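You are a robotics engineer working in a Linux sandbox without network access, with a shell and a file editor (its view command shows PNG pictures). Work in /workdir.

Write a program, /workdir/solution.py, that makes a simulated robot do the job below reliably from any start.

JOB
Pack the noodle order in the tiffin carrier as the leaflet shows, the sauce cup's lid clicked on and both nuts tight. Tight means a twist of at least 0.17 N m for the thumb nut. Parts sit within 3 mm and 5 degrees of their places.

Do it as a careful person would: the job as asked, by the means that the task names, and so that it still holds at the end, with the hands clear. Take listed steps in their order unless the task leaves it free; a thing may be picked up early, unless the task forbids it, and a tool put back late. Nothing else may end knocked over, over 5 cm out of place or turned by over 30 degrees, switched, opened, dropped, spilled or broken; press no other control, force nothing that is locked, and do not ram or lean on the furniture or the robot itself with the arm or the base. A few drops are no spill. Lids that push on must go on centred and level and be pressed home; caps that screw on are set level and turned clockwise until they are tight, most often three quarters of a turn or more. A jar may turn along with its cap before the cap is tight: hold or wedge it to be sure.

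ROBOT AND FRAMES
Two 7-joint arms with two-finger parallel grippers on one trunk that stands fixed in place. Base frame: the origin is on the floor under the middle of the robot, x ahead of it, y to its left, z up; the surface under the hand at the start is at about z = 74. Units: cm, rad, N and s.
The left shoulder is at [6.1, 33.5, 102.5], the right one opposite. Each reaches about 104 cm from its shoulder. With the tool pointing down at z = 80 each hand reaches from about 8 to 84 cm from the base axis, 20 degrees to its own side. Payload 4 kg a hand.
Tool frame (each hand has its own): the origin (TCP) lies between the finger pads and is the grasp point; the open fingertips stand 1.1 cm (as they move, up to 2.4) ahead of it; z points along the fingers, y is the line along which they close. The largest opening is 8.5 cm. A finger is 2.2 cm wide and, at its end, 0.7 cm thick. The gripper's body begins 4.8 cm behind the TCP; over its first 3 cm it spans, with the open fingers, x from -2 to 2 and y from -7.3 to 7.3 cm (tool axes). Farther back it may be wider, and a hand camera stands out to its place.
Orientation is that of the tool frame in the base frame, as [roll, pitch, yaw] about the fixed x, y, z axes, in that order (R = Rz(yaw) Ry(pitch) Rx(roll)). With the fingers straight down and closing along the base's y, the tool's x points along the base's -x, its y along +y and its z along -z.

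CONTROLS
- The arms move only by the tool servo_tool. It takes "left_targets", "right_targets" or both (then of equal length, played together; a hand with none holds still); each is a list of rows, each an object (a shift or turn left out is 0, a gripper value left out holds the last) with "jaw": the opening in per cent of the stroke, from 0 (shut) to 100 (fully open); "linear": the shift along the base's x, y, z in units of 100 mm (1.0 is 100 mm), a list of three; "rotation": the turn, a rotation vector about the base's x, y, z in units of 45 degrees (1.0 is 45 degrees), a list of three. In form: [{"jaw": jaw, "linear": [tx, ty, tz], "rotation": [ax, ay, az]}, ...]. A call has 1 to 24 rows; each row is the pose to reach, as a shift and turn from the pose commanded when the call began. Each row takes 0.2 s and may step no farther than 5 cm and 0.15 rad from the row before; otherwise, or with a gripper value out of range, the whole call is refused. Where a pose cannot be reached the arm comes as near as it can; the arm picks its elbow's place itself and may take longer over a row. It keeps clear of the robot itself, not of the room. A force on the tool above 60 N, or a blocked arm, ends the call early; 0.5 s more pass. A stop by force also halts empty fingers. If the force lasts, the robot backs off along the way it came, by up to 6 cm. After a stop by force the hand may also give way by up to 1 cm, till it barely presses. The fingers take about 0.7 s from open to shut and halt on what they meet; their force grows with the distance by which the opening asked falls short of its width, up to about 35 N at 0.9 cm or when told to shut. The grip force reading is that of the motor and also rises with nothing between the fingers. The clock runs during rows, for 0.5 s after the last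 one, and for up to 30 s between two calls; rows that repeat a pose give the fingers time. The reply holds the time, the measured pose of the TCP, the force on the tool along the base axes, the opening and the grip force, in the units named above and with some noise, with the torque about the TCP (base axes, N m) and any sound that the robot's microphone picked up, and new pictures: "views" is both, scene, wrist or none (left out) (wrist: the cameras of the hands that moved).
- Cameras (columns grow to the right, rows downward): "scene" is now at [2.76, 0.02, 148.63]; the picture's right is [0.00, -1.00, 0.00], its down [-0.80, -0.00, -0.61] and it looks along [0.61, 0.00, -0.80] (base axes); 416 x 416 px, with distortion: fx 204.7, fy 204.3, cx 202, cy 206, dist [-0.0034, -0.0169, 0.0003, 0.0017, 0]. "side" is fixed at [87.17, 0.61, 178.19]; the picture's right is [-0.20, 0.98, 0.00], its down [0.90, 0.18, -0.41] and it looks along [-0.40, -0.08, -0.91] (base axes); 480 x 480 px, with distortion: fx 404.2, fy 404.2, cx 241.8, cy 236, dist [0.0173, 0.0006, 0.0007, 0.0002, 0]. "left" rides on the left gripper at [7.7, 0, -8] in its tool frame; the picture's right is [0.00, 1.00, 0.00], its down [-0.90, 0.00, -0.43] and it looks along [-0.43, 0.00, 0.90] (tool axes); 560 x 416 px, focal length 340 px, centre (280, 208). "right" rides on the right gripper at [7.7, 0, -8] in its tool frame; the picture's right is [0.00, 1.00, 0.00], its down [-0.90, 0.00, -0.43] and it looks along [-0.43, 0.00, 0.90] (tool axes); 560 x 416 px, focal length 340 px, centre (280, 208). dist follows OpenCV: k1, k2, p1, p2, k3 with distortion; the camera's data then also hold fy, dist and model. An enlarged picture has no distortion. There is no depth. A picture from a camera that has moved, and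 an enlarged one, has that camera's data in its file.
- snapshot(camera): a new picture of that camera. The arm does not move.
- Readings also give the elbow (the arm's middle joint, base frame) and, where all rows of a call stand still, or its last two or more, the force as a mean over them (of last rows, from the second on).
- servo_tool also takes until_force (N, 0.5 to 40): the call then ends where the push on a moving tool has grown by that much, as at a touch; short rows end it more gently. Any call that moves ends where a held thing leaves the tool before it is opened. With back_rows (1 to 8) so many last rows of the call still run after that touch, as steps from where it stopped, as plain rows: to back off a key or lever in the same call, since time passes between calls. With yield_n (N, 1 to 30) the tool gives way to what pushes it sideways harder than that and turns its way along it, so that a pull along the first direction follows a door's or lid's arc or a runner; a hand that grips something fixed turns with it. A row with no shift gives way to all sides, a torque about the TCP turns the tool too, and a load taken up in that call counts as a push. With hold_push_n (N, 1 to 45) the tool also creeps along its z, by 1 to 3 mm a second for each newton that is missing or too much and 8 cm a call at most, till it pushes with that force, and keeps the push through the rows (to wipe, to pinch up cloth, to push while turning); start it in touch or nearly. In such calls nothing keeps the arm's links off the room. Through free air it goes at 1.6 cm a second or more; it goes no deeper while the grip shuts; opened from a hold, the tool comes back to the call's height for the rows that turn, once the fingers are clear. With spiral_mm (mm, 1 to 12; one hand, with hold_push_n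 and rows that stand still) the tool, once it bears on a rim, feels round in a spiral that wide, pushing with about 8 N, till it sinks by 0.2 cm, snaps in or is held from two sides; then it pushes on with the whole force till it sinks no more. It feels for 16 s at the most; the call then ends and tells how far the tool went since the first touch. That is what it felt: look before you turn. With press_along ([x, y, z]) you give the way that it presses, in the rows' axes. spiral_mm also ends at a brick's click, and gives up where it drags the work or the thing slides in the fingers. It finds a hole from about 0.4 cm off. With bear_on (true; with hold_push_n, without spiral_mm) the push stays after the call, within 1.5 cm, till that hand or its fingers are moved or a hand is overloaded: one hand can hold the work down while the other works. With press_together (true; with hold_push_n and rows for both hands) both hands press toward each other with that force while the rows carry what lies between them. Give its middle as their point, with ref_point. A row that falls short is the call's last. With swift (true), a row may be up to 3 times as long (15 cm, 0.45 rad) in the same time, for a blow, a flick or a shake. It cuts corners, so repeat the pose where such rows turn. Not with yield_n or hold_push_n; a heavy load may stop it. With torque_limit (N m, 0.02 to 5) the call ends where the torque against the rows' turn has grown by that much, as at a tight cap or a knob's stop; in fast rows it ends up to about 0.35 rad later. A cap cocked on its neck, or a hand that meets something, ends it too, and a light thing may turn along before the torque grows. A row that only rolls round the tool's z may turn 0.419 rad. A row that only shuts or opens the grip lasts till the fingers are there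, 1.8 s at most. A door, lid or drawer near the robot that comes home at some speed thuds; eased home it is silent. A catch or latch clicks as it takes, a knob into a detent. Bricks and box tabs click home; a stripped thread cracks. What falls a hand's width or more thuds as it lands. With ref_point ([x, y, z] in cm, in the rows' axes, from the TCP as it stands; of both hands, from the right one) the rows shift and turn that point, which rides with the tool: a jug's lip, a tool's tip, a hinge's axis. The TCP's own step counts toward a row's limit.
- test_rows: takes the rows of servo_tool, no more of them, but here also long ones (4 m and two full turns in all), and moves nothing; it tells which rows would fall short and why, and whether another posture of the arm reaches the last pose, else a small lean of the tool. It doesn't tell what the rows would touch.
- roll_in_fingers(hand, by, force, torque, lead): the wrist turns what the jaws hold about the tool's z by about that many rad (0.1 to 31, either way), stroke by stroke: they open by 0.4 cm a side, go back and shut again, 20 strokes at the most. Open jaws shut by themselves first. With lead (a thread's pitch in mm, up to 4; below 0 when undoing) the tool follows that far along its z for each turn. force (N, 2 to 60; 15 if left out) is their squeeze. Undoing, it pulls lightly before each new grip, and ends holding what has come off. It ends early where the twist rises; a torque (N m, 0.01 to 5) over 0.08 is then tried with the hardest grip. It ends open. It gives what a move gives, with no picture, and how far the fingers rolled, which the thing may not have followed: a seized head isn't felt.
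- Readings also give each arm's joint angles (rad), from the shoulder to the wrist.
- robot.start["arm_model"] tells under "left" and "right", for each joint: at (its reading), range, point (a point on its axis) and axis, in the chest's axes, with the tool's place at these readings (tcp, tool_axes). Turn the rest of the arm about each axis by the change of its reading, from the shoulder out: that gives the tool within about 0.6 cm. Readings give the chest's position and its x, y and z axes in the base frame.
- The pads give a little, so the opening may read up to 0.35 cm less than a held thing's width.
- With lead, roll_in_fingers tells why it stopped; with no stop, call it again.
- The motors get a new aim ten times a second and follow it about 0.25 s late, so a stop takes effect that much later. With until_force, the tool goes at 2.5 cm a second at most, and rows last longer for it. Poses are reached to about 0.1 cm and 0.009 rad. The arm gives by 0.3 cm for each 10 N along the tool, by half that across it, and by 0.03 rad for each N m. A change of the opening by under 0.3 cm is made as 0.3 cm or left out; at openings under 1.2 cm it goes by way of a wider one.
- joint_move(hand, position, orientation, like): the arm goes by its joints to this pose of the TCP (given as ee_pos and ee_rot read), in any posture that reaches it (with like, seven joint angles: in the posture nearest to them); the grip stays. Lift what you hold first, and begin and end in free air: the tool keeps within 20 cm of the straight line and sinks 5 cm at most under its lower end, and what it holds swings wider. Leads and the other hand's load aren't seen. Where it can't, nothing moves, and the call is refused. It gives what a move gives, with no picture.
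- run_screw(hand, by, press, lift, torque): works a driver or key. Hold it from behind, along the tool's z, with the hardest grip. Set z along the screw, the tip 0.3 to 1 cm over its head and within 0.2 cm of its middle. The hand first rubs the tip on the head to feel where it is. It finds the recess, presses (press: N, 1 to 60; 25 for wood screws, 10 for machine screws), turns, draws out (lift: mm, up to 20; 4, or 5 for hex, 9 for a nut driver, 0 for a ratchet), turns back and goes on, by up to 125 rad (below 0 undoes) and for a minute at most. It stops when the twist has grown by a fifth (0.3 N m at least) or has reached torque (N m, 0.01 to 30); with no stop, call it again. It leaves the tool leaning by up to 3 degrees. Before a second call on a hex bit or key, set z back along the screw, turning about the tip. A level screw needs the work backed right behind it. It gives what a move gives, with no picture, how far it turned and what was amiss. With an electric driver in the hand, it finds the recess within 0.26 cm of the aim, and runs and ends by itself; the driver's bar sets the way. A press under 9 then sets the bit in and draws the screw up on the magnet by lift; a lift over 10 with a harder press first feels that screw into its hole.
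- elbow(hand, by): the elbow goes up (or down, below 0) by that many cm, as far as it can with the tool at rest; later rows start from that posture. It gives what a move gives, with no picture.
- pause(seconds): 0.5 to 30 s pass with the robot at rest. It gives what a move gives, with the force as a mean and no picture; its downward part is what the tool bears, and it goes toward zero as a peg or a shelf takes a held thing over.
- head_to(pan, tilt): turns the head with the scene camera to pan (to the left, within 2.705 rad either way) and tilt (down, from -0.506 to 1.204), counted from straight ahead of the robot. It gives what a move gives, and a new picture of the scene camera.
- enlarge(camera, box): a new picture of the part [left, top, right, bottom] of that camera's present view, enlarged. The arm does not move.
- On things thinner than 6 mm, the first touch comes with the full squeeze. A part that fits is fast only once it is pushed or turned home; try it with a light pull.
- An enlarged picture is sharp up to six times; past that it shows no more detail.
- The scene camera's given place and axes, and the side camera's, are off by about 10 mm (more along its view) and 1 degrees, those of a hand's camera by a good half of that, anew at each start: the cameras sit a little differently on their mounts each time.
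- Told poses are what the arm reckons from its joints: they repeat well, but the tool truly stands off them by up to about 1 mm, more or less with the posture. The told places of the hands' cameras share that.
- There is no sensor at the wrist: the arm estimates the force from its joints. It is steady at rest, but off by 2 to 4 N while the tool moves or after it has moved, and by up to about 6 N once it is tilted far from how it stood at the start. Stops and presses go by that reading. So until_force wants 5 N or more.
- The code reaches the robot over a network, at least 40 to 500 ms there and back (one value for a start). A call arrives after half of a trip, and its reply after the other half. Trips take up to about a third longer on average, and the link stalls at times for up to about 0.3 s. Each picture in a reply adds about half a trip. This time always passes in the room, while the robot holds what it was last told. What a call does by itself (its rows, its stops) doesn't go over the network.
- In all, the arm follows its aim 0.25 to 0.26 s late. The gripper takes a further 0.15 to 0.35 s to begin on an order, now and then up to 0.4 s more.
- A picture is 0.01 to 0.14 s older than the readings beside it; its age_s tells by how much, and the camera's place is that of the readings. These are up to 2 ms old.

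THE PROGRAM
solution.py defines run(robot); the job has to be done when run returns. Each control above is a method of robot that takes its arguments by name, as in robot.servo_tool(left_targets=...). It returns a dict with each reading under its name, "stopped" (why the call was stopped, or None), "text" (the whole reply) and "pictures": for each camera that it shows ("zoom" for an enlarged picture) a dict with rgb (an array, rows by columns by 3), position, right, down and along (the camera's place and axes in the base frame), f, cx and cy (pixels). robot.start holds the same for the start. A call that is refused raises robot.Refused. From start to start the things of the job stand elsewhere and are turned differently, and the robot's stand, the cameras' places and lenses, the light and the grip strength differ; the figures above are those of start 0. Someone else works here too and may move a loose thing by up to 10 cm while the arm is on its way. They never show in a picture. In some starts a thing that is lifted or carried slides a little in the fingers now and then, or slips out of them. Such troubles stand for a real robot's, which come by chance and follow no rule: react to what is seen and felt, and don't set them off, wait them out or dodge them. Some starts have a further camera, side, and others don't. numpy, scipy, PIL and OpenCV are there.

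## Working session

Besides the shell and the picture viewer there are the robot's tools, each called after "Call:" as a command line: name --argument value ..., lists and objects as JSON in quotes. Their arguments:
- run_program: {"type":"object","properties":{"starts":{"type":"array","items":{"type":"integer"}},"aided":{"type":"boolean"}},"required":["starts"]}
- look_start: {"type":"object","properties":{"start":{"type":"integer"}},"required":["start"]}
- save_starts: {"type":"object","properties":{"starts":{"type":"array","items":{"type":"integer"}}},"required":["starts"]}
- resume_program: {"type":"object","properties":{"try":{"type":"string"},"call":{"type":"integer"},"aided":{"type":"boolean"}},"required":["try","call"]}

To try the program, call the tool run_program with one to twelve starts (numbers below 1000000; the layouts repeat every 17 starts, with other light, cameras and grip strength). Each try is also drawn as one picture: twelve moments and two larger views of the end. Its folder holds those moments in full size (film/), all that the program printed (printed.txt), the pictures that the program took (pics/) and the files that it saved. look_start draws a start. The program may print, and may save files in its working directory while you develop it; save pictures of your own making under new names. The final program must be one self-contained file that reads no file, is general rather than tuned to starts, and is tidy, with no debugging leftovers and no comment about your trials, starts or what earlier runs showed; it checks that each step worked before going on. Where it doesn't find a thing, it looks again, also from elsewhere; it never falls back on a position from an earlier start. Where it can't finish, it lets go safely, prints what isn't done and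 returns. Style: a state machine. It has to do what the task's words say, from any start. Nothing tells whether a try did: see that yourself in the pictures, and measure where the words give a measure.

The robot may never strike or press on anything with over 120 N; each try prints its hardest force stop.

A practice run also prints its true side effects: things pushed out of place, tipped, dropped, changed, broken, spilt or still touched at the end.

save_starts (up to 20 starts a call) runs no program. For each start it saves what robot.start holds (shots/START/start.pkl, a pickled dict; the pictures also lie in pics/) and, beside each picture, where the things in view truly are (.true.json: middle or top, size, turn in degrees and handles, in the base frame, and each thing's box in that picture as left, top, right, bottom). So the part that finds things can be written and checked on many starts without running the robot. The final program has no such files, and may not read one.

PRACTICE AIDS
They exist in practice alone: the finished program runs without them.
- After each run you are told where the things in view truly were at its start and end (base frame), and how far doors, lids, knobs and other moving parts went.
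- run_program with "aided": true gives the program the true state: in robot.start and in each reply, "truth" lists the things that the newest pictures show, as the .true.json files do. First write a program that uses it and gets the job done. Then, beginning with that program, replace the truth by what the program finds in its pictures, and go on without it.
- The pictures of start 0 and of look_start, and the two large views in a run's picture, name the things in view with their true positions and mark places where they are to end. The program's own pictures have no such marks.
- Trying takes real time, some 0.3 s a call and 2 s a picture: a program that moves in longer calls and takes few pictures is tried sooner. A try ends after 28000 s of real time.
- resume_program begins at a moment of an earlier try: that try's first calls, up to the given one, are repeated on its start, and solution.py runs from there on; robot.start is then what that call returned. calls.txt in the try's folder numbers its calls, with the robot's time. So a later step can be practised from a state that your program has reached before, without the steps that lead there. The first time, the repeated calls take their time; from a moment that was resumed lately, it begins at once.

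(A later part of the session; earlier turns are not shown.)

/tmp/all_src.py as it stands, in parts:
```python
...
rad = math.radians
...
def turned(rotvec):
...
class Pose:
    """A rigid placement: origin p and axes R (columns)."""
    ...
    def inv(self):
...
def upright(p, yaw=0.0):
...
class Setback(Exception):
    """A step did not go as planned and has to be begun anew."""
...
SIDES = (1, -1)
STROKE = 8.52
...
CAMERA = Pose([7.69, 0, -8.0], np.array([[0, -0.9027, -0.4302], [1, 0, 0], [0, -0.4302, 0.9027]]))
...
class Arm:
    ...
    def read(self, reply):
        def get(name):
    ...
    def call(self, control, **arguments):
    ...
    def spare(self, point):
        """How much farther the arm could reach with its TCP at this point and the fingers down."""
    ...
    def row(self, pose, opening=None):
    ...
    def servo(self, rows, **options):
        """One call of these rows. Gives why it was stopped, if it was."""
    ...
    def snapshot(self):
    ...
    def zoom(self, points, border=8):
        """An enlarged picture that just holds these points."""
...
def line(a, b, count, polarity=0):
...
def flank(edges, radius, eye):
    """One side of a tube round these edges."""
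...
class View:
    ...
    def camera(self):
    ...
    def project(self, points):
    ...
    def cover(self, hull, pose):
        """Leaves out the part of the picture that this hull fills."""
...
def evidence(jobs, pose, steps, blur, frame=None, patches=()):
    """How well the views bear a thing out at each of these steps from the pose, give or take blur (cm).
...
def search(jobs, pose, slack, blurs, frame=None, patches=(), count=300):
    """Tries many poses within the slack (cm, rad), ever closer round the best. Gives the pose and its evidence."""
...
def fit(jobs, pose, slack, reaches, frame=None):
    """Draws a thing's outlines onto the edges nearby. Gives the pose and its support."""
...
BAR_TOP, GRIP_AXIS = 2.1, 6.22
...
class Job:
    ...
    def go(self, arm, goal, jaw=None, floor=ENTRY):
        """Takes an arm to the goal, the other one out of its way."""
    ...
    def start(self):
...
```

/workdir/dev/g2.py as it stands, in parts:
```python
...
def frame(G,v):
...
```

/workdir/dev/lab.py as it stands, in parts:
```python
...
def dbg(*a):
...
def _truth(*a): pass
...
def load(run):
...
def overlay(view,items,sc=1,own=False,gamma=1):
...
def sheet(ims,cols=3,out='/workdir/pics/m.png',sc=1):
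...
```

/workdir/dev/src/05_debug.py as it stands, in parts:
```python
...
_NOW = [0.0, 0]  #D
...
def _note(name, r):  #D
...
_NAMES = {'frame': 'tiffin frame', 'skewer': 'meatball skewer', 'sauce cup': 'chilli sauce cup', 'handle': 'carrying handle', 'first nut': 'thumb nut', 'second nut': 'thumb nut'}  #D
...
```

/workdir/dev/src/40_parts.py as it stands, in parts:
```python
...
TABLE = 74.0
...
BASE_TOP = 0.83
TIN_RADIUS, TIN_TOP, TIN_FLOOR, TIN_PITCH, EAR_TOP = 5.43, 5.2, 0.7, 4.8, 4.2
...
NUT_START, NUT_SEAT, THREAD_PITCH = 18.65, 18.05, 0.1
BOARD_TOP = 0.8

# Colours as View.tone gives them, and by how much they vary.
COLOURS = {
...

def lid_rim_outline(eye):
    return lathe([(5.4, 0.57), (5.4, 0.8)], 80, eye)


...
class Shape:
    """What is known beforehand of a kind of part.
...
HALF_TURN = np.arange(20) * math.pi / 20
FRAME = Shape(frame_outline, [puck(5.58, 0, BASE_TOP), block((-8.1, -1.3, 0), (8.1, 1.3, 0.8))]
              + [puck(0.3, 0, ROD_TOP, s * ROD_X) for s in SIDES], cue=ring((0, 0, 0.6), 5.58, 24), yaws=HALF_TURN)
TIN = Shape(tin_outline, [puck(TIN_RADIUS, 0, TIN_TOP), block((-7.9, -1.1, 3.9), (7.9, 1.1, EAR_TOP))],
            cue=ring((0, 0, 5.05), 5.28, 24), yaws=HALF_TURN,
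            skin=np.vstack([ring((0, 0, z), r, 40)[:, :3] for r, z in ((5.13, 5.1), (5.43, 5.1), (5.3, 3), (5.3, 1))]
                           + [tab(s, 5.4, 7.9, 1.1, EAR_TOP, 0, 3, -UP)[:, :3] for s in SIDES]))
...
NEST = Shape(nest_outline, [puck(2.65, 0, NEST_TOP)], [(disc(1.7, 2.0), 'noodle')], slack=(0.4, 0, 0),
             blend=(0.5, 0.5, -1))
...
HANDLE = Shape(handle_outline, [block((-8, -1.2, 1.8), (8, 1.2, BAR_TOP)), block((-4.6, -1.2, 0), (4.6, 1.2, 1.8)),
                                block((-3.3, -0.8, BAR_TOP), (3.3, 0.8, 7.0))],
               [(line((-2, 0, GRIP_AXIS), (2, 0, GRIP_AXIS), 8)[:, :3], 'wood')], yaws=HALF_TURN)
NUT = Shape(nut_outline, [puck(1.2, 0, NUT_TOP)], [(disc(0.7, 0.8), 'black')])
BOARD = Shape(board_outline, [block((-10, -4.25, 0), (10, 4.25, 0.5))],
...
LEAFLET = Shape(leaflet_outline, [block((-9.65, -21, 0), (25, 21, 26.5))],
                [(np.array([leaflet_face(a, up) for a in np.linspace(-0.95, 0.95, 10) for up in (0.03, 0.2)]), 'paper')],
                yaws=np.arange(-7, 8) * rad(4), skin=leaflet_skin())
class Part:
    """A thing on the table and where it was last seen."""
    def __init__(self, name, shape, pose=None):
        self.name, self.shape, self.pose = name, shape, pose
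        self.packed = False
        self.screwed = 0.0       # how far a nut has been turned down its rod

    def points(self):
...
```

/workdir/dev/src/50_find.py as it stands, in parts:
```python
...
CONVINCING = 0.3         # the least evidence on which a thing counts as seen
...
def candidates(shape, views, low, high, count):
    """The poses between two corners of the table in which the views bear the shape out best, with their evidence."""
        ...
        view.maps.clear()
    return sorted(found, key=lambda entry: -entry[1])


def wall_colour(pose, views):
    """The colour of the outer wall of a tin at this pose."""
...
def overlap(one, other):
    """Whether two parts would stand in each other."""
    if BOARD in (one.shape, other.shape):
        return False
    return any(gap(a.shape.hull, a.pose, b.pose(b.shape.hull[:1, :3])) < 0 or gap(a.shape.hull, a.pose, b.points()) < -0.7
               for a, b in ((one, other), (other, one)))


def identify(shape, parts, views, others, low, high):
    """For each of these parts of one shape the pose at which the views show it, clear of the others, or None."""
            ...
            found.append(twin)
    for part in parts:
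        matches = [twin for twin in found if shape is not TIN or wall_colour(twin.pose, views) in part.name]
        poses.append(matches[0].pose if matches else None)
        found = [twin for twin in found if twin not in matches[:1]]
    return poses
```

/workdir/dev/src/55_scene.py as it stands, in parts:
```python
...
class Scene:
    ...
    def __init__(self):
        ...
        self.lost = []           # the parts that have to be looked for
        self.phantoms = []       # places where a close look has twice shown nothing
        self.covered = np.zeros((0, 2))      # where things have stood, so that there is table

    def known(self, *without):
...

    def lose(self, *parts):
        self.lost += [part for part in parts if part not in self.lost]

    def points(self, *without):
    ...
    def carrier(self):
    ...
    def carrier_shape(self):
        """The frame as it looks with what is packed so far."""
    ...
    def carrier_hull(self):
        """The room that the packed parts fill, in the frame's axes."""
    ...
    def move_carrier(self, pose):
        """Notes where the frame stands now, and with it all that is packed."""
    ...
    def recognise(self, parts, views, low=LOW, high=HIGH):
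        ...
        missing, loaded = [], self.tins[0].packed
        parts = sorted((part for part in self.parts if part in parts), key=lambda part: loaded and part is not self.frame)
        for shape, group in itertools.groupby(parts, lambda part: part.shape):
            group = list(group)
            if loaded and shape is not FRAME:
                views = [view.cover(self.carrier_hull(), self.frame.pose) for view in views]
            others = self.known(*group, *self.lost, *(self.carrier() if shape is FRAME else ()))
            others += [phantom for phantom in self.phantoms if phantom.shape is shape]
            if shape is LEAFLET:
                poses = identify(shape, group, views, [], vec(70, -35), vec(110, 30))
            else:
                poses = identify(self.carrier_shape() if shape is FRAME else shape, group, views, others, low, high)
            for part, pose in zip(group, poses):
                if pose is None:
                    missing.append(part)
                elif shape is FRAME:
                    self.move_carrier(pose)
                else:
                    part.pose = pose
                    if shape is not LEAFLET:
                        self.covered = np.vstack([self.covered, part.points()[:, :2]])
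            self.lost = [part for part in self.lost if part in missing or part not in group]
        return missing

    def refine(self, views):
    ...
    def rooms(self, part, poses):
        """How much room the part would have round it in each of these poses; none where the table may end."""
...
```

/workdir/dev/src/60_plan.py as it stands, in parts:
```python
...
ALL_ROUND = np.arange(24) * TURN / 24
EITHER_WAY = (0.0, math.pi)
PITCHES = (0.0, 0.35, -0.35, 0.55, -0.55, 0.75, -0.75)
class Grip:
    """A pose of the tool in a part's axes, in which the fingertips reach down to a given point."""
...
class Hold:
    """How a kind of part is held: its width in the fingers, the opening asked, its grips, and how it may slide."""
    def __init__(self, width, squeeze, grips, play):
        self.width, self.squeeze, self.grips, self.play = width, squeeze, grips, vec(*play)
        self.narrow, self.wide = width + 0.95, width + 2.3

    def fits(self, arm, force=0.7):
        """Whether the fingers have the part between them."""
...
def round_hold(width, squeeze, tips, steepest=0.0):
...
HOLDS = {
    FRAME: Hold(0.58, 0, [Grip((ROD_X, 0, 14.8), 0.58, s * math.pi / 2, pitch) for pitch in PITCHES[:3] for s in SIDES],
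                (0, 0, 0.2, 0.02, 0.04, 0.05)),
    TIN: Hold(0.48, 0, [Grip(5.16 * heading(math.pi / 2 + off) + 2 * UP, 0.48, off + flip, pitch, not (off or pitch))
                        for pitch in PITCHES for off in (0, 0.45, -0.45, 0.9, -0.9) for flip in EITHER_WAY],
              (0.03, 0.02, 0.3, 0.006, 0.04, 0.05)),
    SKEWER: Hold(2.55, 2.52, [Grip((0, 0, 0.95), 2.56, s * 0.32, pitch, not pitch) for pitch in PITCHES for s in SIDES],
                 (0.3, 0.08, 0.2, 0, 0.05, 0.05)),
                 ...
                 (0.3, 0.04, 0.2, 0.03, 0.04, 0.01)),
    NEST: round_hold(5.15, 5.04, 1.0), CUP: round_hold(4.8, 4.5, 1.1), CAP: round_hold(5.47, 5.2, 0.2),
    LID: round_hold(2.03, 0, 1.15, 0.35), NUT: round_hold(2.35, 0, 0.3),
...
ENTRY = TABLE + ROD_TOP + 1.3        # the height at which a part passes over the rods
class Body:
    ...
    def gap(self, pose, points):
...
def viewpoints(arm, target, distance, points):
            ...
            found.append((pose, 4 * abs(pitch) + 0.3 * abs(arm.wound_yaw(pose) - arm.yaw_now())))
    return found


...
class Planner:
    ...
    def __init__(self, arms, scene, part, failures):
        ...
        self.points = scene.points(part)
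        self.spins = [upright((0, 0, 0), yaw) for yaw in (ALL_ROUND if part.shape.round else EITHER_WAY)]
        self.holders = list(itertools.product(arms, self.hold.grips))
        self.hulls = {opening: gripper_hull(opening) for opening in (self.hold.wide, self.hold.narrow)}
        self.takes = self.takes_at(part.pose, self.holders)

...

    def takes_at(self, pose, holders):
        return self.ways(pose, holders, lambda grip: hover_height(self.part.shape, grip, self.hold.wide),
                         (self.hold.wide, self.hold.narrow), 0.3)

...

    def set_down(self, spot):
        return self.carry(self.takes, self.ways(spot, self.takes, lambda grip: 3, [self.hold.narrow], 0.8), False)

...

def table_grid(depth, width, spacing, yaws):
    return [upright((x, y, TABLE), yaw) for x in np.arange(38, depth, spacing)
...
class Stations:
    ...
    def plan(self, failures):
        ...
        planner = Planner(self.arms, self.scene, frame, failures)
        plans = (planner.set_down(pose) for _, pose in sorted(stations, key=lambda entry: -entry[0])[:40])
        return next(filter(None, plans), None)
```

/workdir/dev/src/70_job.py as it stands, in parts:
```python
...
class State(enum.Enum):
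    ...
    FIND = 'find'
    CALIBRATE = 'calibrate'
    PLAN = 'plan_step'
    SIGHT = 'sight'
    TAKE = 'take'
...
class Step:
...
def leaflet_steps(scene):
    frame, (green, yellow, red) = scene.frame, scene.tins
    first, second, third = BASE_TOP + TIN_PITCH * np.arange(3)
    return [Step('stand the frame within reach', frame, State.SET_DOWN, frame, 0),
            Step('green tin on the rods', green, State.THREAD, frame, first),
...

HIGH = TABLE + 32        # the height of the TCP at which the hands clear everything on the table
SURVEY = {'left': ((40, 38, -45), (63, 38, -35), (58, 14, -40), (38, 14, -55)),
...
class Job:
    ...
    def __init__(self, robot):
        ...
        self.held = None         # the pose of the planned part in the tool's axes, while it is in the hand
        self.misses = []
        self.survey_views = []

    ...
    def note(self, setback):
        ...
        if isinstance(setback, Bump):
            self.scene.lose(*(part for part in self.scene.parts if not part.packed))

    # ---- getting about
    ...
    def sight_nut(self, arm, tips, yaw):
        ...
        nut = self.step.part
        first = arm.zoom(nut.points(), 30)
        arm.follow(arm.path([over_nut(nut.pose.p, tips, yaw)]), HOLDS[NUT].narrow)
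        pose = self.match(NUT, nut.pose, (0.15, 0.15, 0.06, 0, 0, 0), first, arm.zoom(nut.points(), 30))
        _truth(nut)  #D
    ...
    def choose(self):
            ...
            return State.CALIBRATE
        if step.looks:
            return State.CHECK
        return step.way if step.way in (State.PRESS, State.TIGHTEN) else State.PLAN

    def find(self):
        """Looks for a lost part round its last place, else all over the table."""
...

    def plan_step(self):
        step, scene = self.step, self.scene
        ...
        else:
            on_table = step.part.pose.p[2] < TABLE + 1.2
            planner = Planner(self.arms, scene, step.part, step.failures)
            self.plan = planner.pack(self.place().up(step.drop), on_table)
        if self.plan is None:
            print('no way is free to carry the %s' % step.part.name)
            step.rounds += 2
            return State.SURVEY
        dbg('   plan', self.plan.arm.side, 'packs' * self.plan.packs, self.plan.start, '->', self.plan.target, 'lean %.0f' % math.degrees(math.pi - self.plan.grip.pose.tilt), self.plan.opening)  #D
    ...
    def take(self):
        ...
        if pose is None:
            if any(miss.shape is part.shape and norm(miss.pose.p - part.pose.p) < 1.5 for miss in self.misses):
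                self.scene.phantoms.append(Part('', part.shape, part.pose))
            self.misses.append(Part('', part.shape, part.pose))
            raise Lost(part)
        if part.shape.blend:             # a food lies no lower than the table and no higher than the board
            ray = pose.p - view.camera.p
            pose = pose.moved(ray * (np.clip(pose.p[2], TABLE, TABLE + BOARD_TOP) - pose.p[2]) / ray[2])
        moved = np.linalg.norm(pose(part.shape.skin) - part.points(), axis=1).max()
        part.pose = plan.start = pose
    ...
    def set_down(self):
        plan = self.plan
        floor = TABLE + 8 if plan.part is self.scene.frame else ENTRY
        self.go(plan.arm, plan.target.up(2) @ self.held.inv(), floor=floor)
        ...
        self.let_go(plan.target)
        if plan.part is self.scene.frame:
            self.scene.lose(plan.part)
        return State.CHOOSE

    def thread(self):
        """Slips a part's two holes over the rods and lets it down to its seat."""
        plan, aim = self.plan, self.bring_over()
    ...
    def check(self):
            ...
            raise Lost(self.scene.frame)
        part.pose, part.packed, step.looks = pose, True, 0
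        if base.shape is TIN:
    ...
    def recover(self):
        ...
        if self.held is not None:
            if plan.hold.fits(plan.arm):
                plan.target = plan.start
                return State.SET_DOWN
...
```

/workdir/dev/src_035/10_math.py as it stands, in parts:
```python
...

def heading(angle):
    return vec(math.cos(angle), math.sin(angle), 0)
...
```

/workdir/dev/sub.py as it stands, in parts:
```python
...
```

View /workdir/pics/m.png

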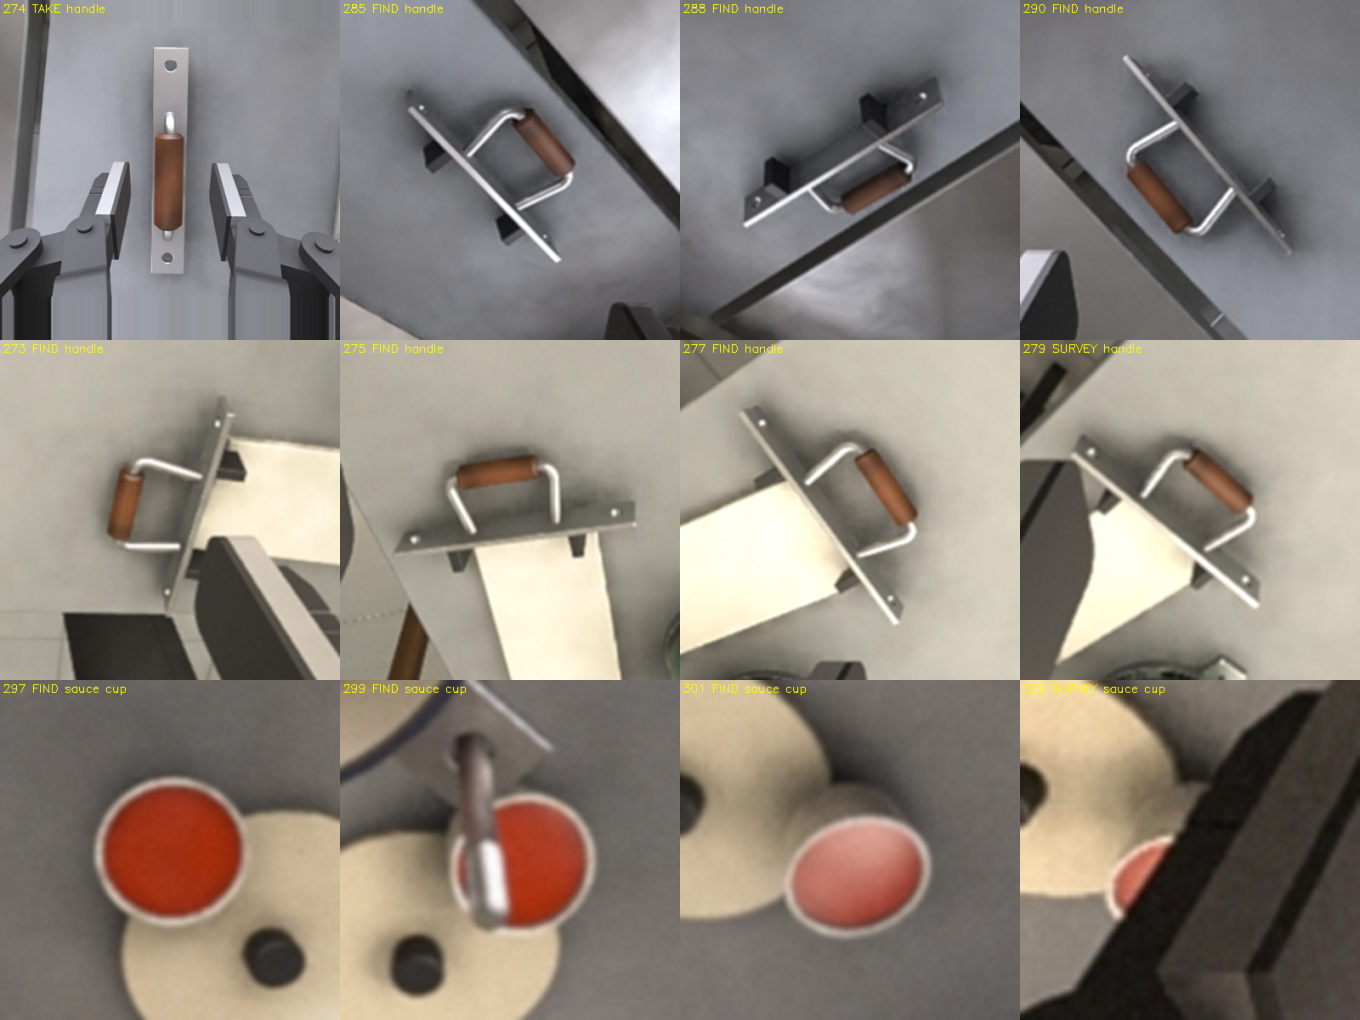

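```bash
cd /workdir/dev; cp -r src src_037; cat > /tmp/q.py <<'EOF'
from lab import *
LYING = Pose((0, 6.19, 1.44), turned([rad(96), 0, 0]))
def mk(px=3.2,pr=.33,f0=3.8,f1=4.6,fy=1.1,gl=2.3):
    def side(eye):
        far = BAR_TOP if eye[2] > BAR_TOP else BAR_TOP-0.25
        bar=[line((-8,y,z),(8,y,z),20) for y,z in ((1.19,BAR_TOP),(1.19,BAR_TOP-.25),(-1.19,far))]
        bar+=[line((s*8,-1.19,far),(s*8,1.19,far),5) for s in SIDES]
        posts=[flank(line((s*px,0,2.9),(s*px,0,5.2),8),k*pr,eye) for s in SIDES for k in SIDES]
        grip=[flank(line((-2,0,GRIP_AXIS),(2,0,GRIP_AXIS),12),k*.79,eye) for k in SIDES]
        grip+=[line((s*gl,.6,GRIP_AXIS-.4),(s*gl,.6,GRIP_AXIS+.4),3) for s in SIDES]
        feet=[line((s*x,fy,0),(s*x,fy,1.7),4) for s in SIDES for x in (f0,f1)]+[line((s*f0,fy,0),(s*f1,fy,0),3) for s in SIDES]
        return np.vstack(bar+posts+grip+feet)
    return side
V=[v for v in load('037_start80') if 283<v.call<291]
W=[v for v in load('028_start5') if 268<v.call<279]
def crop(v,im,c,sc,r=10):
    px=v.project(np.array([c]))[0]; d=v.camera.inv()(np.array(c))[2]; h=int(r*v.f/d*sc)
    return cv2.resize(cv2.getRectSubPix(im,(2*h,2*h),tuple(map(float,px*sc))),(450,450))
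ims=[]
for views,c,yaw in ((V,(86.3,31.4,75.1),176),(W,(50.4,11.5,75.4),177)):
    best=None
    for flip in (0,180):
        o=mk()
        p=upright(c,rad(yaw+flip))@Pose((0,0,0),LYING.R)@Pose((0,0,-3.5))
        jobs=[(o,v) for v in views]
        p,s=search(jobs,p,(.4,.4,.4,.05,.05,.05),(.5,.4,.3,.2,.15),Pose(c))
        p,sh=fit(jobs,p,(.4,.4,.4,.05,.05,.05),(.2,.15,.1,.06),Pose(c)); print(flip,s,sh,p)
        if best is None or sh>best[0]: best=sh,p
    p=best[1]; print('lying frame',p@LYING.inv())
    ims+=[crop(v,overlay(v,[(o,p)],3),c,3) for v in views]
    for k,vals in dict(px=(3.0,3.1,3.2,3.3,3.4),pr=(.25,.3,.35,.4),f0=(3.6,3.7,3.8,3.9),f1=(4.4,4.5,4.6,4.7),fy=(.7,.9,1.1,1.2),gl=(2.2,2.3,2.4,2.5)).items():
        print(k,[round(evidence([(mk(**{k:x}),v) for v in views],p,np.zeros((1,6)),.05)[0],3) for x in vals])
sheet(ims,3)
EOF
./py /tmp/q.py
```

```text
0 0.6335471895882718 0.6645021645021645 <86.08 27.85 75.16 yaw 176.4 tilt 93.5>
180 0.30329555014354015 0.3961038961038961 <86.35 35.69 75.55 yaw -2.8 tilt 92.3>
lying frame <86.46 34.09 73.99 yaw 176.4 tilt 2.6>
px [np.float64(0.62), np.float64(0.63), np.float64(0.634), np.float64(0.629), np.float64(0.617)]
pr [np.float64(0.647), np.float64(0.64), np.float64(0.629), np.float64(0.616)]
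f0 [np.float64(0.626), np.float64(0.634), np.float64(0.634), np.float64(0.627)]
f1 [np.float64(0.654), np.float64(0.645), np.float64(0.634), np.float64(0.624)]
fy [np.float64(0.611), np.float64(0.622), np.float64(0.634), np.float64(0.636)]
gl [np.float64(0.621), np.float64(0.634), np.float64(0.643), np.float64(0.644)]
0 0.6313533275462218 0.6512141280353201 <50.12 8.10 75.83 yaw 177.5 tilt 99.3>
180 0.24064486767592316 0.31291028446389496 <50.61 15.06 75.68 yaw -3.9 tilt 101.0>
lying frame <50.50 14.18 74.03 yaw 177.5 tilt 4.8>
px [np.float64(0.634), np.float64(0.644), np.float64(0.644), np.float64(0.63), np.float64(0.609)]
pr [np.float64(0.662), np.float64(0.652), np.float64(0.637), np.float64(0.619)]
f0 [np.float64(0.649), np.float64(0.648), np.float64(0.644), np.float64(0.635)]
f1 [np.float64(0.659), np.float64(0.655), np.float64(0.644), np.float64(0.63)]
fy [np.float64(0.61), np.float64(0.628), np.float64(0.644), np.float64(0.647)]
gl [np.float64(0.635), np.float64(0.644), np.float64(0.65), np.float64(0.652)]
```

View /workdir/pics/m.png

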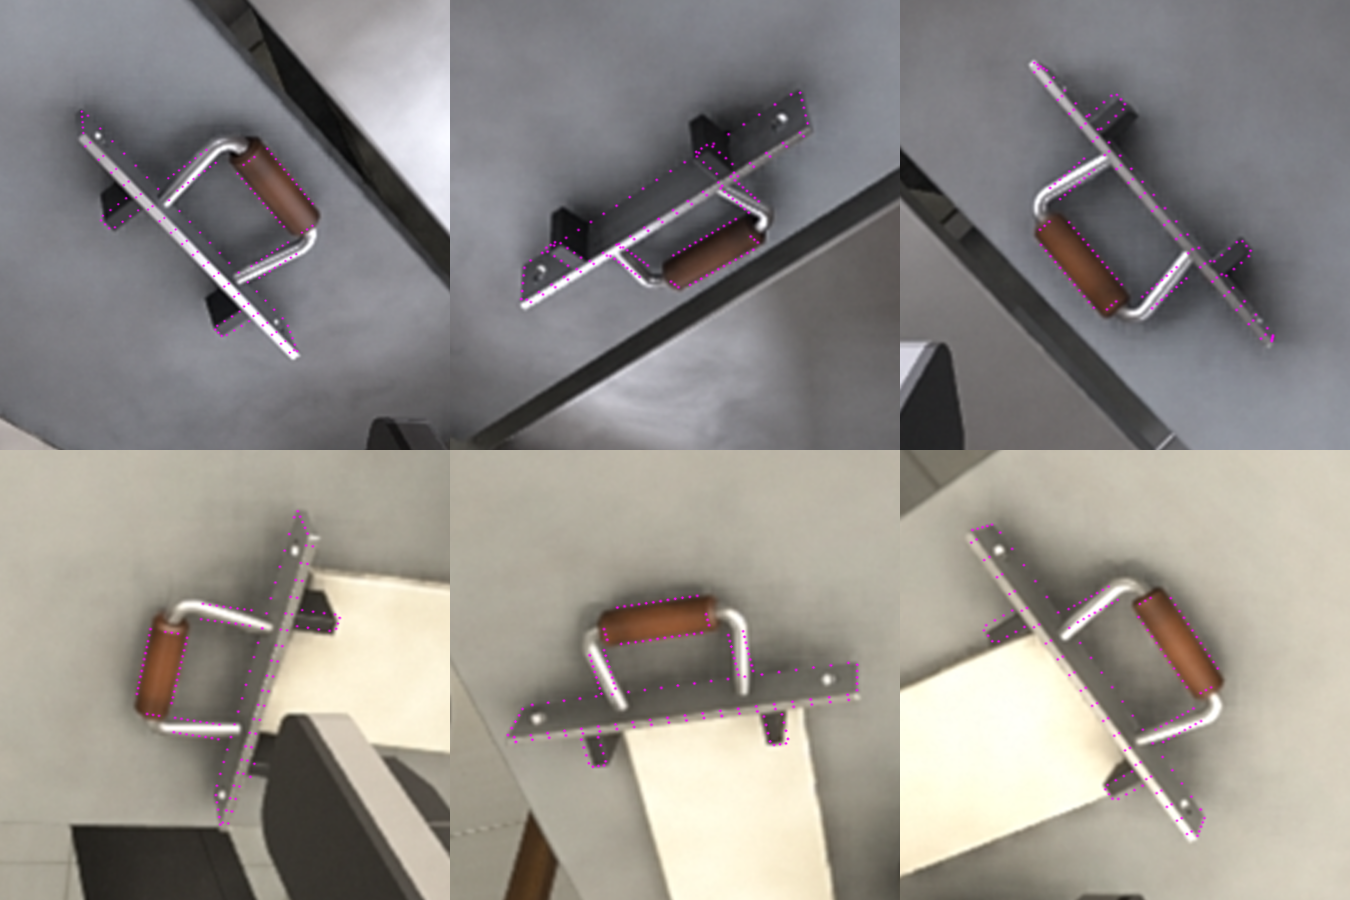

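```bash
cd /workdir/dev; cat > /tmp/q.py <<'EOF'
from lab import *
from scipy.optimize import minimize
LYING = Pose((0, 6.19, 1.44), turned([rad(96), 0, 0]))
def mk(p0=3.0,p1=3.3,pr=.25,f0=3.65,f1=4.35,fy=1.19,gl=2.45):
    def side(eye):
        far = BAR_TOP if eye[2] > BAR_TOP else BAR_TOP-0.25
        bar=[line((-8,y,z),(8,y,z),20) for y,z in ((1.19,BAR_TOP),(1.19,BAR_TOP-.25),(-1.19,far))]
        bar+=[line((s*8,-1.19,far),(s*8,1.19,far),5) for s in SIDES]
        posts=[flank(line((s*p0,0,2.6),(s*p1,0,5.2),12),k*pr,eye) for s in SIDES for k in SIDES]
        grip=[flank(line((-2,0,GRIP_AXIS),(2,0,GRIP_AXIS),12),k*.79,eye) for k in SIDES]
        grip+=[line((s*gl,.6,GRIP_AXIS-.4),(s*gl,.6,GRIP_AXIS+.4),3) for s in SIDES]
        feet=[line((s*x,fy,0),(s*x,fy,1.7),4) for s in SIDES for x in (f0,f1)]+[line((s*f0,fy,0),(s*f1,fy,0),3) for s in SIDES]
        return np.vstack(bar+posts+grip+feet)
    return side
V=[v for v in load('037_start80') if 283<v.call<291]
W=[v for v in load('028_start5') if 268<v.call<279]
S=[]
for views,c,yaw in ((V,(86.3,31.4,75.1),176),(W,(50.4,11.5,75.4),177)):
    o=mk();p=upright(c,rad(yaw))@Pose((0,0,0),LYING.R)@Pose((0,0,-3.5));jobs=[(o,v) for v in views]
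    p,s=search(jobs,p,(.4,.4,.4,.05,.05,.05),(.5,.4,.3,.2,.15),Pose(c))
    p,sh=fit(jobs,p,(.4,.4,.4,.05,.05,.05),(.2,.15,.1,.06),Pose(c)); print(s,sh,p); S.append((views,p))
def f(x): return -sum(evidence([(mk(*x),v) for v in views],p,np.zeros((1,6)),.05)[0] for views,p in S)
r=minimize(f,[3.0,3.3,.25,3.65,4.35,1.19,2.45],method='Powell',options=dict(maxfev=600,direc=np.eye(7)*.05)); print(r.x,r.fun)
# upright side views
ims=[]
for run in ('037_start80','037_start73'):
  for v in load(run):
    if v.tag.startswith(('TIGHTEN','THREAD handle','CHECK handle')) and len(ims)<6 and (run[-2:]=='80' or v.call%7==0):
        ims.append(overlay(v,[]))
sheet(ims,3,sc=.7)
EOF
./py /tmp/q.py
```

```text
0.6777215256174159 0.7529411764705882 <86.03 27.86 75.27 yaw 175.9 tilt 94.3>
0.7083250232245891 0.7884231536926147 <50.16 8.13 75.89 yaw 176.8 tilt 99.2>
[2.927 3.315 0.    3.699 4.313 1.24  2.466] -1.4145040811474388
```

```bash
cd /workdir; cat > /tmp/e.py <<'EOF'
from sub import *
f='40_parts.py'
sub(f, """BOARD_TOP = 0.8
""", """BOARD_TOP = 0.8
LYING = Pose((0, 6.19, 1.36), turned([rad(95.3), 0, 0]))     # the handle on its side, its grip over the origin
""")
sub(f, """def lid_rim_outline(eye):""", """def fallen_outline(eye):
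    eye = LYING.inv()(eye)
    far = BAR_TOP - 0.25 * (eye[2] < BAR_TOP)
    edges = [line((-8, y, z), (8, y, z), 20) for y, z in ((1.19, BAR_TOP), (1.19, BAR_TOP - 0.25), (-1.19, far))]
    for s in SIDES:
        edges += [flank(line((side * 2.93, 0, 2.6), (side * 3.32, 0, 5.2), 10), s * 0.26, eye) for side in SIDES]
        edges += [line((s * x, 1.19, 0), (s * x, 1.19, 1.7), 4) for x in (3.7, 4.3)]
        edges += [line((s * 8, -1.19, far), (s * 8, 1.19, far), 5),
                  flank(line((-2, 0, GRIP_AXIS), (2, 0, GRIP_AXIS), 14), s * 0.79, eye)]
    edges = np.vstack(edges)
    return np.c_[LYING(edges[:, :3]), edges[:, 3:6] @ LYING.R.T, edges[:, 6]]


def lid_rim_outline(eye):""")
sub(f, """NUT = Shape(""", """FALLEN = Shape(fallen_outline, [block((-3.6, -0.8, 0), (3.6, 4.1, 1.6)), block((-8, 4.0, 0), (8, 4.5, 2.4)),
                                block((-4.3, 4.5, 0), (4.3, 6.3, 2.6))],
               [(line((-2, 0, 0.8), (2, 0, 0.8), 8)[:, :3], 'wood')], yaws=np.r_[HALF_TURN, HALF_TURN + math.pi])
NUT = Shape(""")
sub(f, """        self.packed = False
""", """        self.packed = False
        self.astray = False      # whether it may have come to lie aslant, or on another thing
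""")
f='50_find.py'
sub(f, """        return False
    return any(gap""", """        return False
    if one.astray:
        return norm((one.pose.p - other.pose.p)[:2]) < 2
    return any(gap""")
between(f, "def identify(", "    for part in parts:", '''def identify(shapes, parts, views, others, low, high):
    """For each of these like parts the shape and pose in which the views show it, clear of the others, or None."""
    found, twins = [], []
    seen = [(score, Part('', shape, pose)) for shape in shapes
            for pose, score in candidates(shape, views, low, high, 4 + len(parts))]
    for score, twin in sorted(seen, key=lambda entry: -entry[0]):
        twin.astray = parts[0].astray
        clash = any(overlap(twin, part) for part in others + found)
        dbg('   candidate', parts[0].name, 'fallen' * (twin.shape is FALLEN), twin.pose, '%.2f' % score, 'clash' * clash)  #D
        if score > CONVINCING and not clash:
            found.append(twin)
''')
s=open(f).read(); i=s.index("    for part in parts:\n        matches")
open(f,'w').write(s[:i]+'''    for part in parts:
        matches = [twin for twin in found if part.shape is not TIN or wall_colour(twin.pose, views) in part.name]
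        twins.append(matches[0] if matches else None)
        found = [twin for twin in found if twin not in matches[:1]]
    return twins
''')
sub(f, "    return sorted(found, key=lambda entry: -entry[1])\n", "    return found\n")
f='55_scene.py'
sub(f, """    def lose(self, *parts):
        self.lost += [part for part in parts if part not in self.lost]
""", """    def lose(self, part):
        part.astray = part is not self.frame
        if part not in self.lost:
            self.lost.append(part)
""")
sub(f, "# places where a close look has twice shown nothing", "# places where a close look has shown nothing")
between(f, "        parts = sorted((part for part in self.parts if part in parts)", "            self.lost = [part", """        parts = sorted((part for part in self.parts if part in parts),
                       key=lambda part: (loaded and part is not self.frame, part.astray))
        for (shape, _), group in itertools.groupby(parts, lambda part: (part.shape, part.astray)):
            group = list(group)
            if loaded and shape is not FRAME:
                views = [view.cover(self.carrier_hull(), self.frame.pose) for view in views]
            shapes = [HANDLE, FALLEN] if self.handle in group else [self.carrier_shape() if shape is FRAME else shape]
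            others = self.known(*group, *self.lost, *(self.carrier() if shape is FRAME else ()))
            others += [phantom for phantom in self.phantoms if phantom.shape in shapes]
            if shape is LEAFLET:
                twins = identify(shapes, group, views, [], vec(70, -35), vec(110, 30))
            else:
                twins = identify(shapes, group, views, others, low, high)
            for part, twin in zip(group, twins):
                if twin is None:
                    missing.append(part)
                elif shape is FRAME:
                    self.move_carrier(twin.pose)
                else:
                    part.shape, part.pose = twin.shape, twin.pose
                    if shape is not LEAFLET and not part.astray:
                        self.covered = np.vstack([self.covered, part.points()[:, :2]])
""")
f='60_plan.py'
sub(f, "self.narrow, self.wide = width + 0.95, width + 2.3", "self.narrow, self.wide = width + 0.95, min(width + 2.3, STROKE)")
sub(f, "SKEWER: Hold(2.55, 2.52,", "SKEWER: Hold(2.55, 2.5,")
sub(f, """    NEST: round_hold(""", """    FALLEN: Hold(7.2, 0, [Grip((0, 0.8, 0.2), 7.2, -math.pi / 2, pitch, pitch > 0.6) for pitch in (*PITCHES, 0.95)]
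                 + [Grip((0, 0.8, 0.2), 7.2, math.pi / 2, pitch, False) for pitch in PITCHES], (0,) * 6),
    NEST: round_hold(""")
sub(f, """        self.spins = [upright((0, 0, 0), yaw) for yaw in (ALL_ROUND if part.shape.round else EITHER_WAY)]
""", """        spins = ALL_ROUND if part.shape.round else [0.0] if part.shape is FALLEN else EITHER_WAY
        self.spins = [upright((0, 0, 0), yaw) for yaw in spins]
""")
sub(f, "self.takes = self.takes_at(part.pose, self.holders)", "self.takes = self.takes_at(part.pose, self.holders) or self.takes_at(part.pose, self.holders, -0.1)")
sub(f, "def takes_at(self, pose, holders):", "def takes_at(self, pose, holders, least_gap=0.3):")
sub(f, "(self.hold.wide, self.hold.narrow), 0.3)", "(self.hold.wide, self.hold.narrow), least_gap)")
between(f, "    def set_down(self, spot):", "def table_grid", '''    def set_down(self, spot, holders):
        return self.carry(self.takes, self.ways(spot, holders, lambda grip: 3, [self.hold.narrow], 0.8), False)

    def spots(self, holders, target):
        """The best free places on the way to the target that the present holders and these can reach."""
        crews = [{arm for arm, _ in crew} for crew in (holders, self.takes)]
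        spots = [pose for pose in table_grid(72, 45, 1.5, self.part.shape.yaws[::5])
                 if all(any(arm.spare(pose.p + 10 * UP) > 3 for arm in crew) for crew in crews)]
        spots = [(0.04 * (norm(pose.p - self.part.pose.p) + norm(pose.p - target.p)) - min(room, 6), pose)
                 for pose, room in zip(spots, self.scene.rooms(self.part, spots)) if room > 1.5]
        return [pose for _, pose in sorted(spots, key=lambda entry: entry[0])[:60]]

    def relay(self, holders, target):
        """The plan that lays the part where one of these holders can take it."""
        spots = (spot for spot in self.spots(holders, target) if self.takes_at(spot, holders))
        return first(self.set_down(spot, self.takes) for spot in spots)

    def pack(self, target, at_once=True):
        """The plan that packs the part, or else one that lays it where it can be taken to be packed."""
        places = self.ways(target, self.packers, lambda grip: ENTRY - target.p[2], [self.hold.narrow], 0.1)
        return at_once and self.carry(self.takes, places, True) or self.relay(places, target)

    def stand_up(self, target):
        """The plan that turns the fallen handle onto its feet, or else one that lays it where that can be done."""
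        holders = [holder for holder in self.packers if holder in self.takes]
        plan = first(self.set_down(spot @ LYING.inv(), holders) for spot in self.spots(holders, target))
        return plan or self.relay(self.packers, target)


''')
sub(f, """        self.hulls = {""", """        self.packers = [(arm, grip) for arm, grip in self.holders if grip.packs]
        self.hulls = {""")
sub(f, """        plans = (planner.set_down(pose) for _, pose in sorted(stations, key=lambda entry: -entry[0])[:40])
        return next(filter(None, plans), None)""", """        best = sorted(stations, key=lambda entry: -entry[0])[:40]
        return first(planner.set_down(pose, planner.takes) for _, pose in best)""")
sub('10_math.py', """def heading(angle):""", """def first(options):
    return next(filter(None, options), None)


def heading(angle):""")
f='70_job.py'
sub(f, """    first, second, third = BASE_TOP + TIN_PITCH * np.arange(3)
""", """    low, middle, top = BASE_TOP + TIN_PITCH * np.arange(3)
""")
s=open(f).read(); i=s.index("    return [Step('stand"); j=s.index("HIGH = TABLE")
blk=s[i:j].replace('first','low').replace('second','middle').replace('third','top'); open(f,'w').write(s[:i]+blk+s[j:])
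sub(f, """        first = arm.zoom(nut.points(), 30)
""", """        before = arm.zoom(nut.points(), 30)
""")
sub(f, "0, 0, 0), first, arm.zoom", "0, 0, 0), before, arm.zoom")
sub(f, """    CALIBRATE = 'calibrate'
""", """    CALIBRATE = 'calibrate'
    EXAMINE = 'examine'
""")
sub(f, """        self.misses = []
""", "")
sub(f, """            self.scene.lose(*(part for part in self.scene.parts if not part.packed))
""", """            self.scene.lost = [part for part in self.scene.parts if not part.packed]
""")
sub(f, """        if step.looks:
            return State.CHECK
""", """        if step.looks:
            return State.CHECK
        if step.part.astray:
            return State.EXAMINE
""")
sub(f, """    def plan_step(self):""", '''    def examine(self):
        """Looks closely from three sides how a part that went astray has come to lie."""
        part = self.step.part
        shape, middle = part.shape, part.pose(part.shape.hull[0, :3])
        arm = min(self.arms, key=lambda arm: norm(middle - arm.shoulder))
        views = [arm.zoom(part.points(), 40) for _ in self.circle(arm, middle, (24, 24, 24))]
        slack = shape.slack + vec(0, 0, 0.3, 0.1, 0.1, 0) * (not shape.blend)
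        pose = self.match(shape, part.pose, slack, *views, frame=Pose(middle, part.pose.R))
        _truth(part)  #D
        if pose is None:
            self.scene.phantoms.append(Part('', shape, part.pose))
            raise Lost(part)
        if pose.tilt < 0.06 and not shape.blend:
            pose = upright(pose.p, pose.yaw).at_height(TABLE if pose.p[2] < TABLE + 0.3 else pose.p[2])
        part.pose, part.astray = pose, False
        return State.PLAN

    def plan_step(self):''')
between(f, """            on_table = step.part.pose.p[2] < TABLE + 1.2""", """        if self.plan is None:""", """            planner = Planner(self.arms, scene, step.part, step.failures)
            if step.part.shape is FALLEN:
                self.plan = planner.stand_up(self.place())
            else:
                self.plan = planner.pack(self.place().up(step.drop), step.part.pose.p[2] < TABLE + 1.2)
""")
between(f, """            if any(miss.shape is part.shape""", """        moved = np.linalg""", """            raise Lost(part)
        if part.shape.blend and part.pose.p[2] < TABLE + 1.2:        # a food lies on the table or on the board
            ray = pose.p - view.camera.p
            pose = pose.moved(ray * (np.clip(pose.p[2], TABLE, TABLE + BOARD_TOP) - pose.p[2]) / ray[2])
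""")
sub(f, "floor = TABLE + 8 if plan.part is self.scene.frame else ENTRY", "floor = TABLE + 8 if plan.part.shape in (FRAME, FALLEN) else ENTRY")
sub(f, """        if plan.part is self.scene.frame:
            self.scene.lose(plan.part)
        return State.CHOOSE
""", """        if plan.part is self.scene.frame:
            self.scene.lose(plan.part)
        elif plan.target.tilt > 1:
            plan.part.shape, plan.part.pose = HANDLE, plan.target @ LYING
        return State.CHOOSE
""")
sub(f, """            if plan.hold.fits(plan.arm):
                plan.target""", """            if plan.packs and norm(self.load().p - self.aim().p) < 0.3:
                return self.leave_in_place()
            if plan.hold.fits(plan.arm):
                plan.target""")
sub(f, "part.pose, part.packed, step.looks = pose, True, 0", "part.pose, part.packed, part.astray, step.looks = pose, True, False, 0")
EOF
cd dev/src; ../py /tmp/e.py; cd ..; cat > /tmp/q.py <<'EOF'
from lab import *
for g in HOLDS[FALLEN].grips:
    up=LYING.inv()@g.pose
    print(g.packs, 'tcp',g.pose.p,'z',g.pose.R[:,2],'cam',g.pose(CAMERA.p),'low %.2f'%lowest(gripper_hull(8.15),g.pose),'| righted z',up.R[:,2],'low %.2f'%lowest(gripper_hull(8.15),up),'self gap %.2f'%gap(gripper_hull(8.15),g.pose,skin_of(FALLEN.hull[1:],.4)), 'contact',g.pose.inv()(vec(0,.77,.87)))
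EOF
./py /tmp/q.py
```

```text
False tcp [0.    0.8   1.744] z [ 0.  0. -1.] cam [-0.     8.49   9.744] low 0.52 | righted z [ 0.    -0.996  0.092] low -5.50 self gap 2.10 contact [-0.03  -0.     0.874]
False tcp [-0.     0.881  2.028] z [-0.     0.343 -0.939] cam [-0.     5.362 12.18 ] low 0.50 | righted z [-0.    -0.967 -0.255] low -2.22 self gap 1.67 contact [-0.501 -0.     1.05 ]
False tcp [0.    0.719 2.028] z [ 0.    -0.343 -0.939] cam [-0.    10.686  6.906] low 0.50 | righted z [ 0.    -0.904  0.428] low -14.37 self gap 1.85 contact [ 0.445 -0.     1.07 ]
False tcp [0.    0.547 2.092] z [-0.     0.523 -0.853] cam [-0.     2.921 12.931] low 0.47 | righted z [-0.    -0.897 -0.442] low 0.29 self gap 1.88 contact [-0.448 -0.     1.158]
False tcp [-0.     1.053  2.092] z [ 0.    -0.523 -0.853] cam [-0.    11.79   4.892] low 0.47 | righted z [ 0.    -0.801  0.599] low -20.37 self gap 1.25 contact [ 0.397 -0.     1.189]
True tcp [0.    0.223 2.08 ] z [-0.     0.682 -0.732] cam [ 0.     0.396 13.175] low 0.43 | righted z [-0.    -0.792 -0.611] low 3.01 self gap 2.14 contact [-0.424 -0.     1.258]
False tcp [-0.     1.377  2.08 ] z [ 0.    -0.682 -0.732] cam [-0.    12.457  2.691] low 0.43 | righted z [ 0.    -0.666  0.746] low -25.34 self gap 0.60 contact [ 0.38  -0.     1.299]
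True tcp [ 0.    -0.078  1.993] z [-0.     0.813 -0.582] cam [ 0.    -2.112 12.902] low 0.39 | righted z [-0.    -0.654 -0.756] low 4.54 self gap 2.45 contact [-0.42  -0.     1.343]
False tcp [0.    0.8   1.744] z [ 0.  0. -1.] cam [-0.    -6.89   9.744] low 0.52 | righted z [ 0.    -0.996  0.092] low -2.77 self gap 2.10 contact [ 0.03  -0.     0.874]
False tcp [-0.     0.719  2.028] z [-0.    -0.343 -0.939] cam [-0.    -3.762 12.18 ] low 0.50 | righted z [-0.    -0.904  0.428] low -14.37 self gap 1.85 contact [-0.445 -0.     1.07 ]
False tcp [0.    0.881 2.028] z [ 0.     0.343 -0.939] cam [-0.    -9.086  6.906] low 0.50 | righted z [ 0.    -0.967 -0.255] low 2.07 self gap 1.67 contact [ 0.501 -0.     1.05 ]
False tcp [0.    1.053 2.092] z [-0.    -0.523 -0.853] cam [-0.    -1.321 12.931] low 0.47 | righted z [-0.    -0.801  0.599] low -20.37 self gap 1.25 contact [-0.397 -0.     1.189]
False tcp [-0.     0.547  2.092] z [ 0.     0.523 -0.853] cam [ -0.    -10.19    4.892] low 0.47 | righted z [ 0.    -0.897 -0.442] low 4.02 self gap 1.88 contact [ 0.448 -0.     1.158]
False tcp [0.    1.377 2.08 ] z [-0.    -0.682 -0.732] cam [ 0.     1.204 13.175] low 0.43 | righted z [-0.    -0.666  0.746] low -25.34 self gap 0.60 contact [-0.38  -0.     1.299]
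False tcp [-0.     0.223  2.08 ] z [ 0.     0.682 -0.732] cam [ -0.    -10.857   2.691] low 0.43 | righted z [ 0.    -0.792 -0.611] low 4.26 self gap 2.14 contact [ 0.424 -0.     1.258]
```

```bash
cd /workdir; cat > /tmp/e.py <<'EOF'
from sub import *
between('60_plan.py', "    FALLEN: Hold(", "    NEST: round_hold(", """    FALLEN: Hold(7.2, 0, [Grip((0, 0.8 + 0.4 * lean, 0.2), 7.2, -s * math.pi / 2, s * lean, lean > 0.6)
                          for lean in (*PITCHES, 0.95) for s in SIDES], (0,) * 6),
""")
EOF
cd dev/src; ../py /tmp/e.py; cd ..; cat > dh.py <<'EOF'


class Drops(Job):
    """Practice only: lets parts fall on the way, to exercise the recovery."""
    def __init__(self, robot, todo, until):
        super().__init__(robot)
        self.all = {s.part.name: s for s in self.steps if s.way not in (State.PRESS, State.TIGHTEN)}
        self.todo, self.until, self.dice = list(todo), until, np.random.default_rng(int(abs(self.arms[0].pose.p[0] * 1000 + robot.start['pictures']['left']['rgb'].sum())))
        self.home, self.n = {}, 0
    def place(self):
        return upright((58, 0, TABLE + 16), math.pi / 2)
    def choose(self):
        if not self.todo or _NOW[0] > self.until: return State.FINISH
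        self.step = step = self.all[self.todo[0]]
        if step.rounds >= 8:
            dbg('GAVE UP', step.part.name); self.report('after'); self.todo = [n for n in self.todo if n != step.part.name]; self.scene.lost = []; step.part.pose = None; step.part.astray = False
            return State.CHOOSE
        step.rounds += 1
        if self.scene.lost or step.part.pose is None: return State.FIND
        if not all(arm.calibrated for arm in self.arms): return State.CALIBRATE
        return State.EXAMINE if step.part.astray else State.PLAN
    def sight(self):
        return State.TAKE
    def report(self, tag):
        r = self.arms[0].robot.snapshot(camera='scene'); _note('snapshot', r)
        n = _NAMES.get(self.step.part.name, self.step.part.name)
        dbg('REST', tag, n, [(t['centre'], t['yaw'], t['tilt']) for t in r.get('truth') or [] if t['name'] == n])
    def thread(self):
        plan = self.plan; arm = plan.arm
        home = self.home.setdefault(plan.part.name, plan.start.p)
        dbg('GOT', plan.part.name, 'rounds', self.step.rounds)
        self.step.rounds, self.step.failures = 0, []
        if self.todo[1:2] != self.todo[:1]:
            self.todo.pop(0); plan.target = upright(plan.start.p, plan.start.yaw); return State.SET_DOWN
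        self.todo.pop(0)
        share = self.dice.uniform(0.1, 0.6)
        spot = home + share * (vec(58, 0, 0) - home) * vec(1, 1, 0)
        spot[0] = min(max(spot[0], 48), 68)
        goal = upright(spot, plan.target.yaw).at_height(ENTRY) @ self.held.inv()
        self.go(arm, goal.moved(vec(-2, 3 * arm.sign, 0)))
        rows = [arm.row(arm.pose.moved(k * self.dice.uniform(0.1, 0.5) * vec(2, -3 * arm.sign, 0)), plan.hold.narrow) for k in (1, 1, 1)]
        arm.servo(rows + rows[-1:] * 3); arm.call('pause', seconds=1.5)
        self.report('drop')
        raise Setback('dropped for practice')
    set_in = set_on = thread
    def recover(self):
        self.plan.packs = False
        return super().recover()
EOF
cat > d1.py <<'EOF'


def run(robot):
    Drops(robot, ['handle'] * 4, 600).run()
EOF
cd ..; python3 dev/build.py; python3 dev/names.py; python3 dev/build.py dev/dh.py dev/d1.py
```

```text
undefined set()
attrs? ['Enum', 'Refused', 'append', 'argmax', 'as_euler', 'as_matrix', 'as_rotvec', 'astype', 'default_rng', 'dump', 'equations', 'flat', 'index', 'join', 'mean', 'normal', 'query', 'replace', 'reshape', 'solve', 'split', 'startswith', 'time', 'tolist', 'transpose', 'value', 'vertices']
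unused ['__matmul__', '__call__', '__repr__']
long []
```

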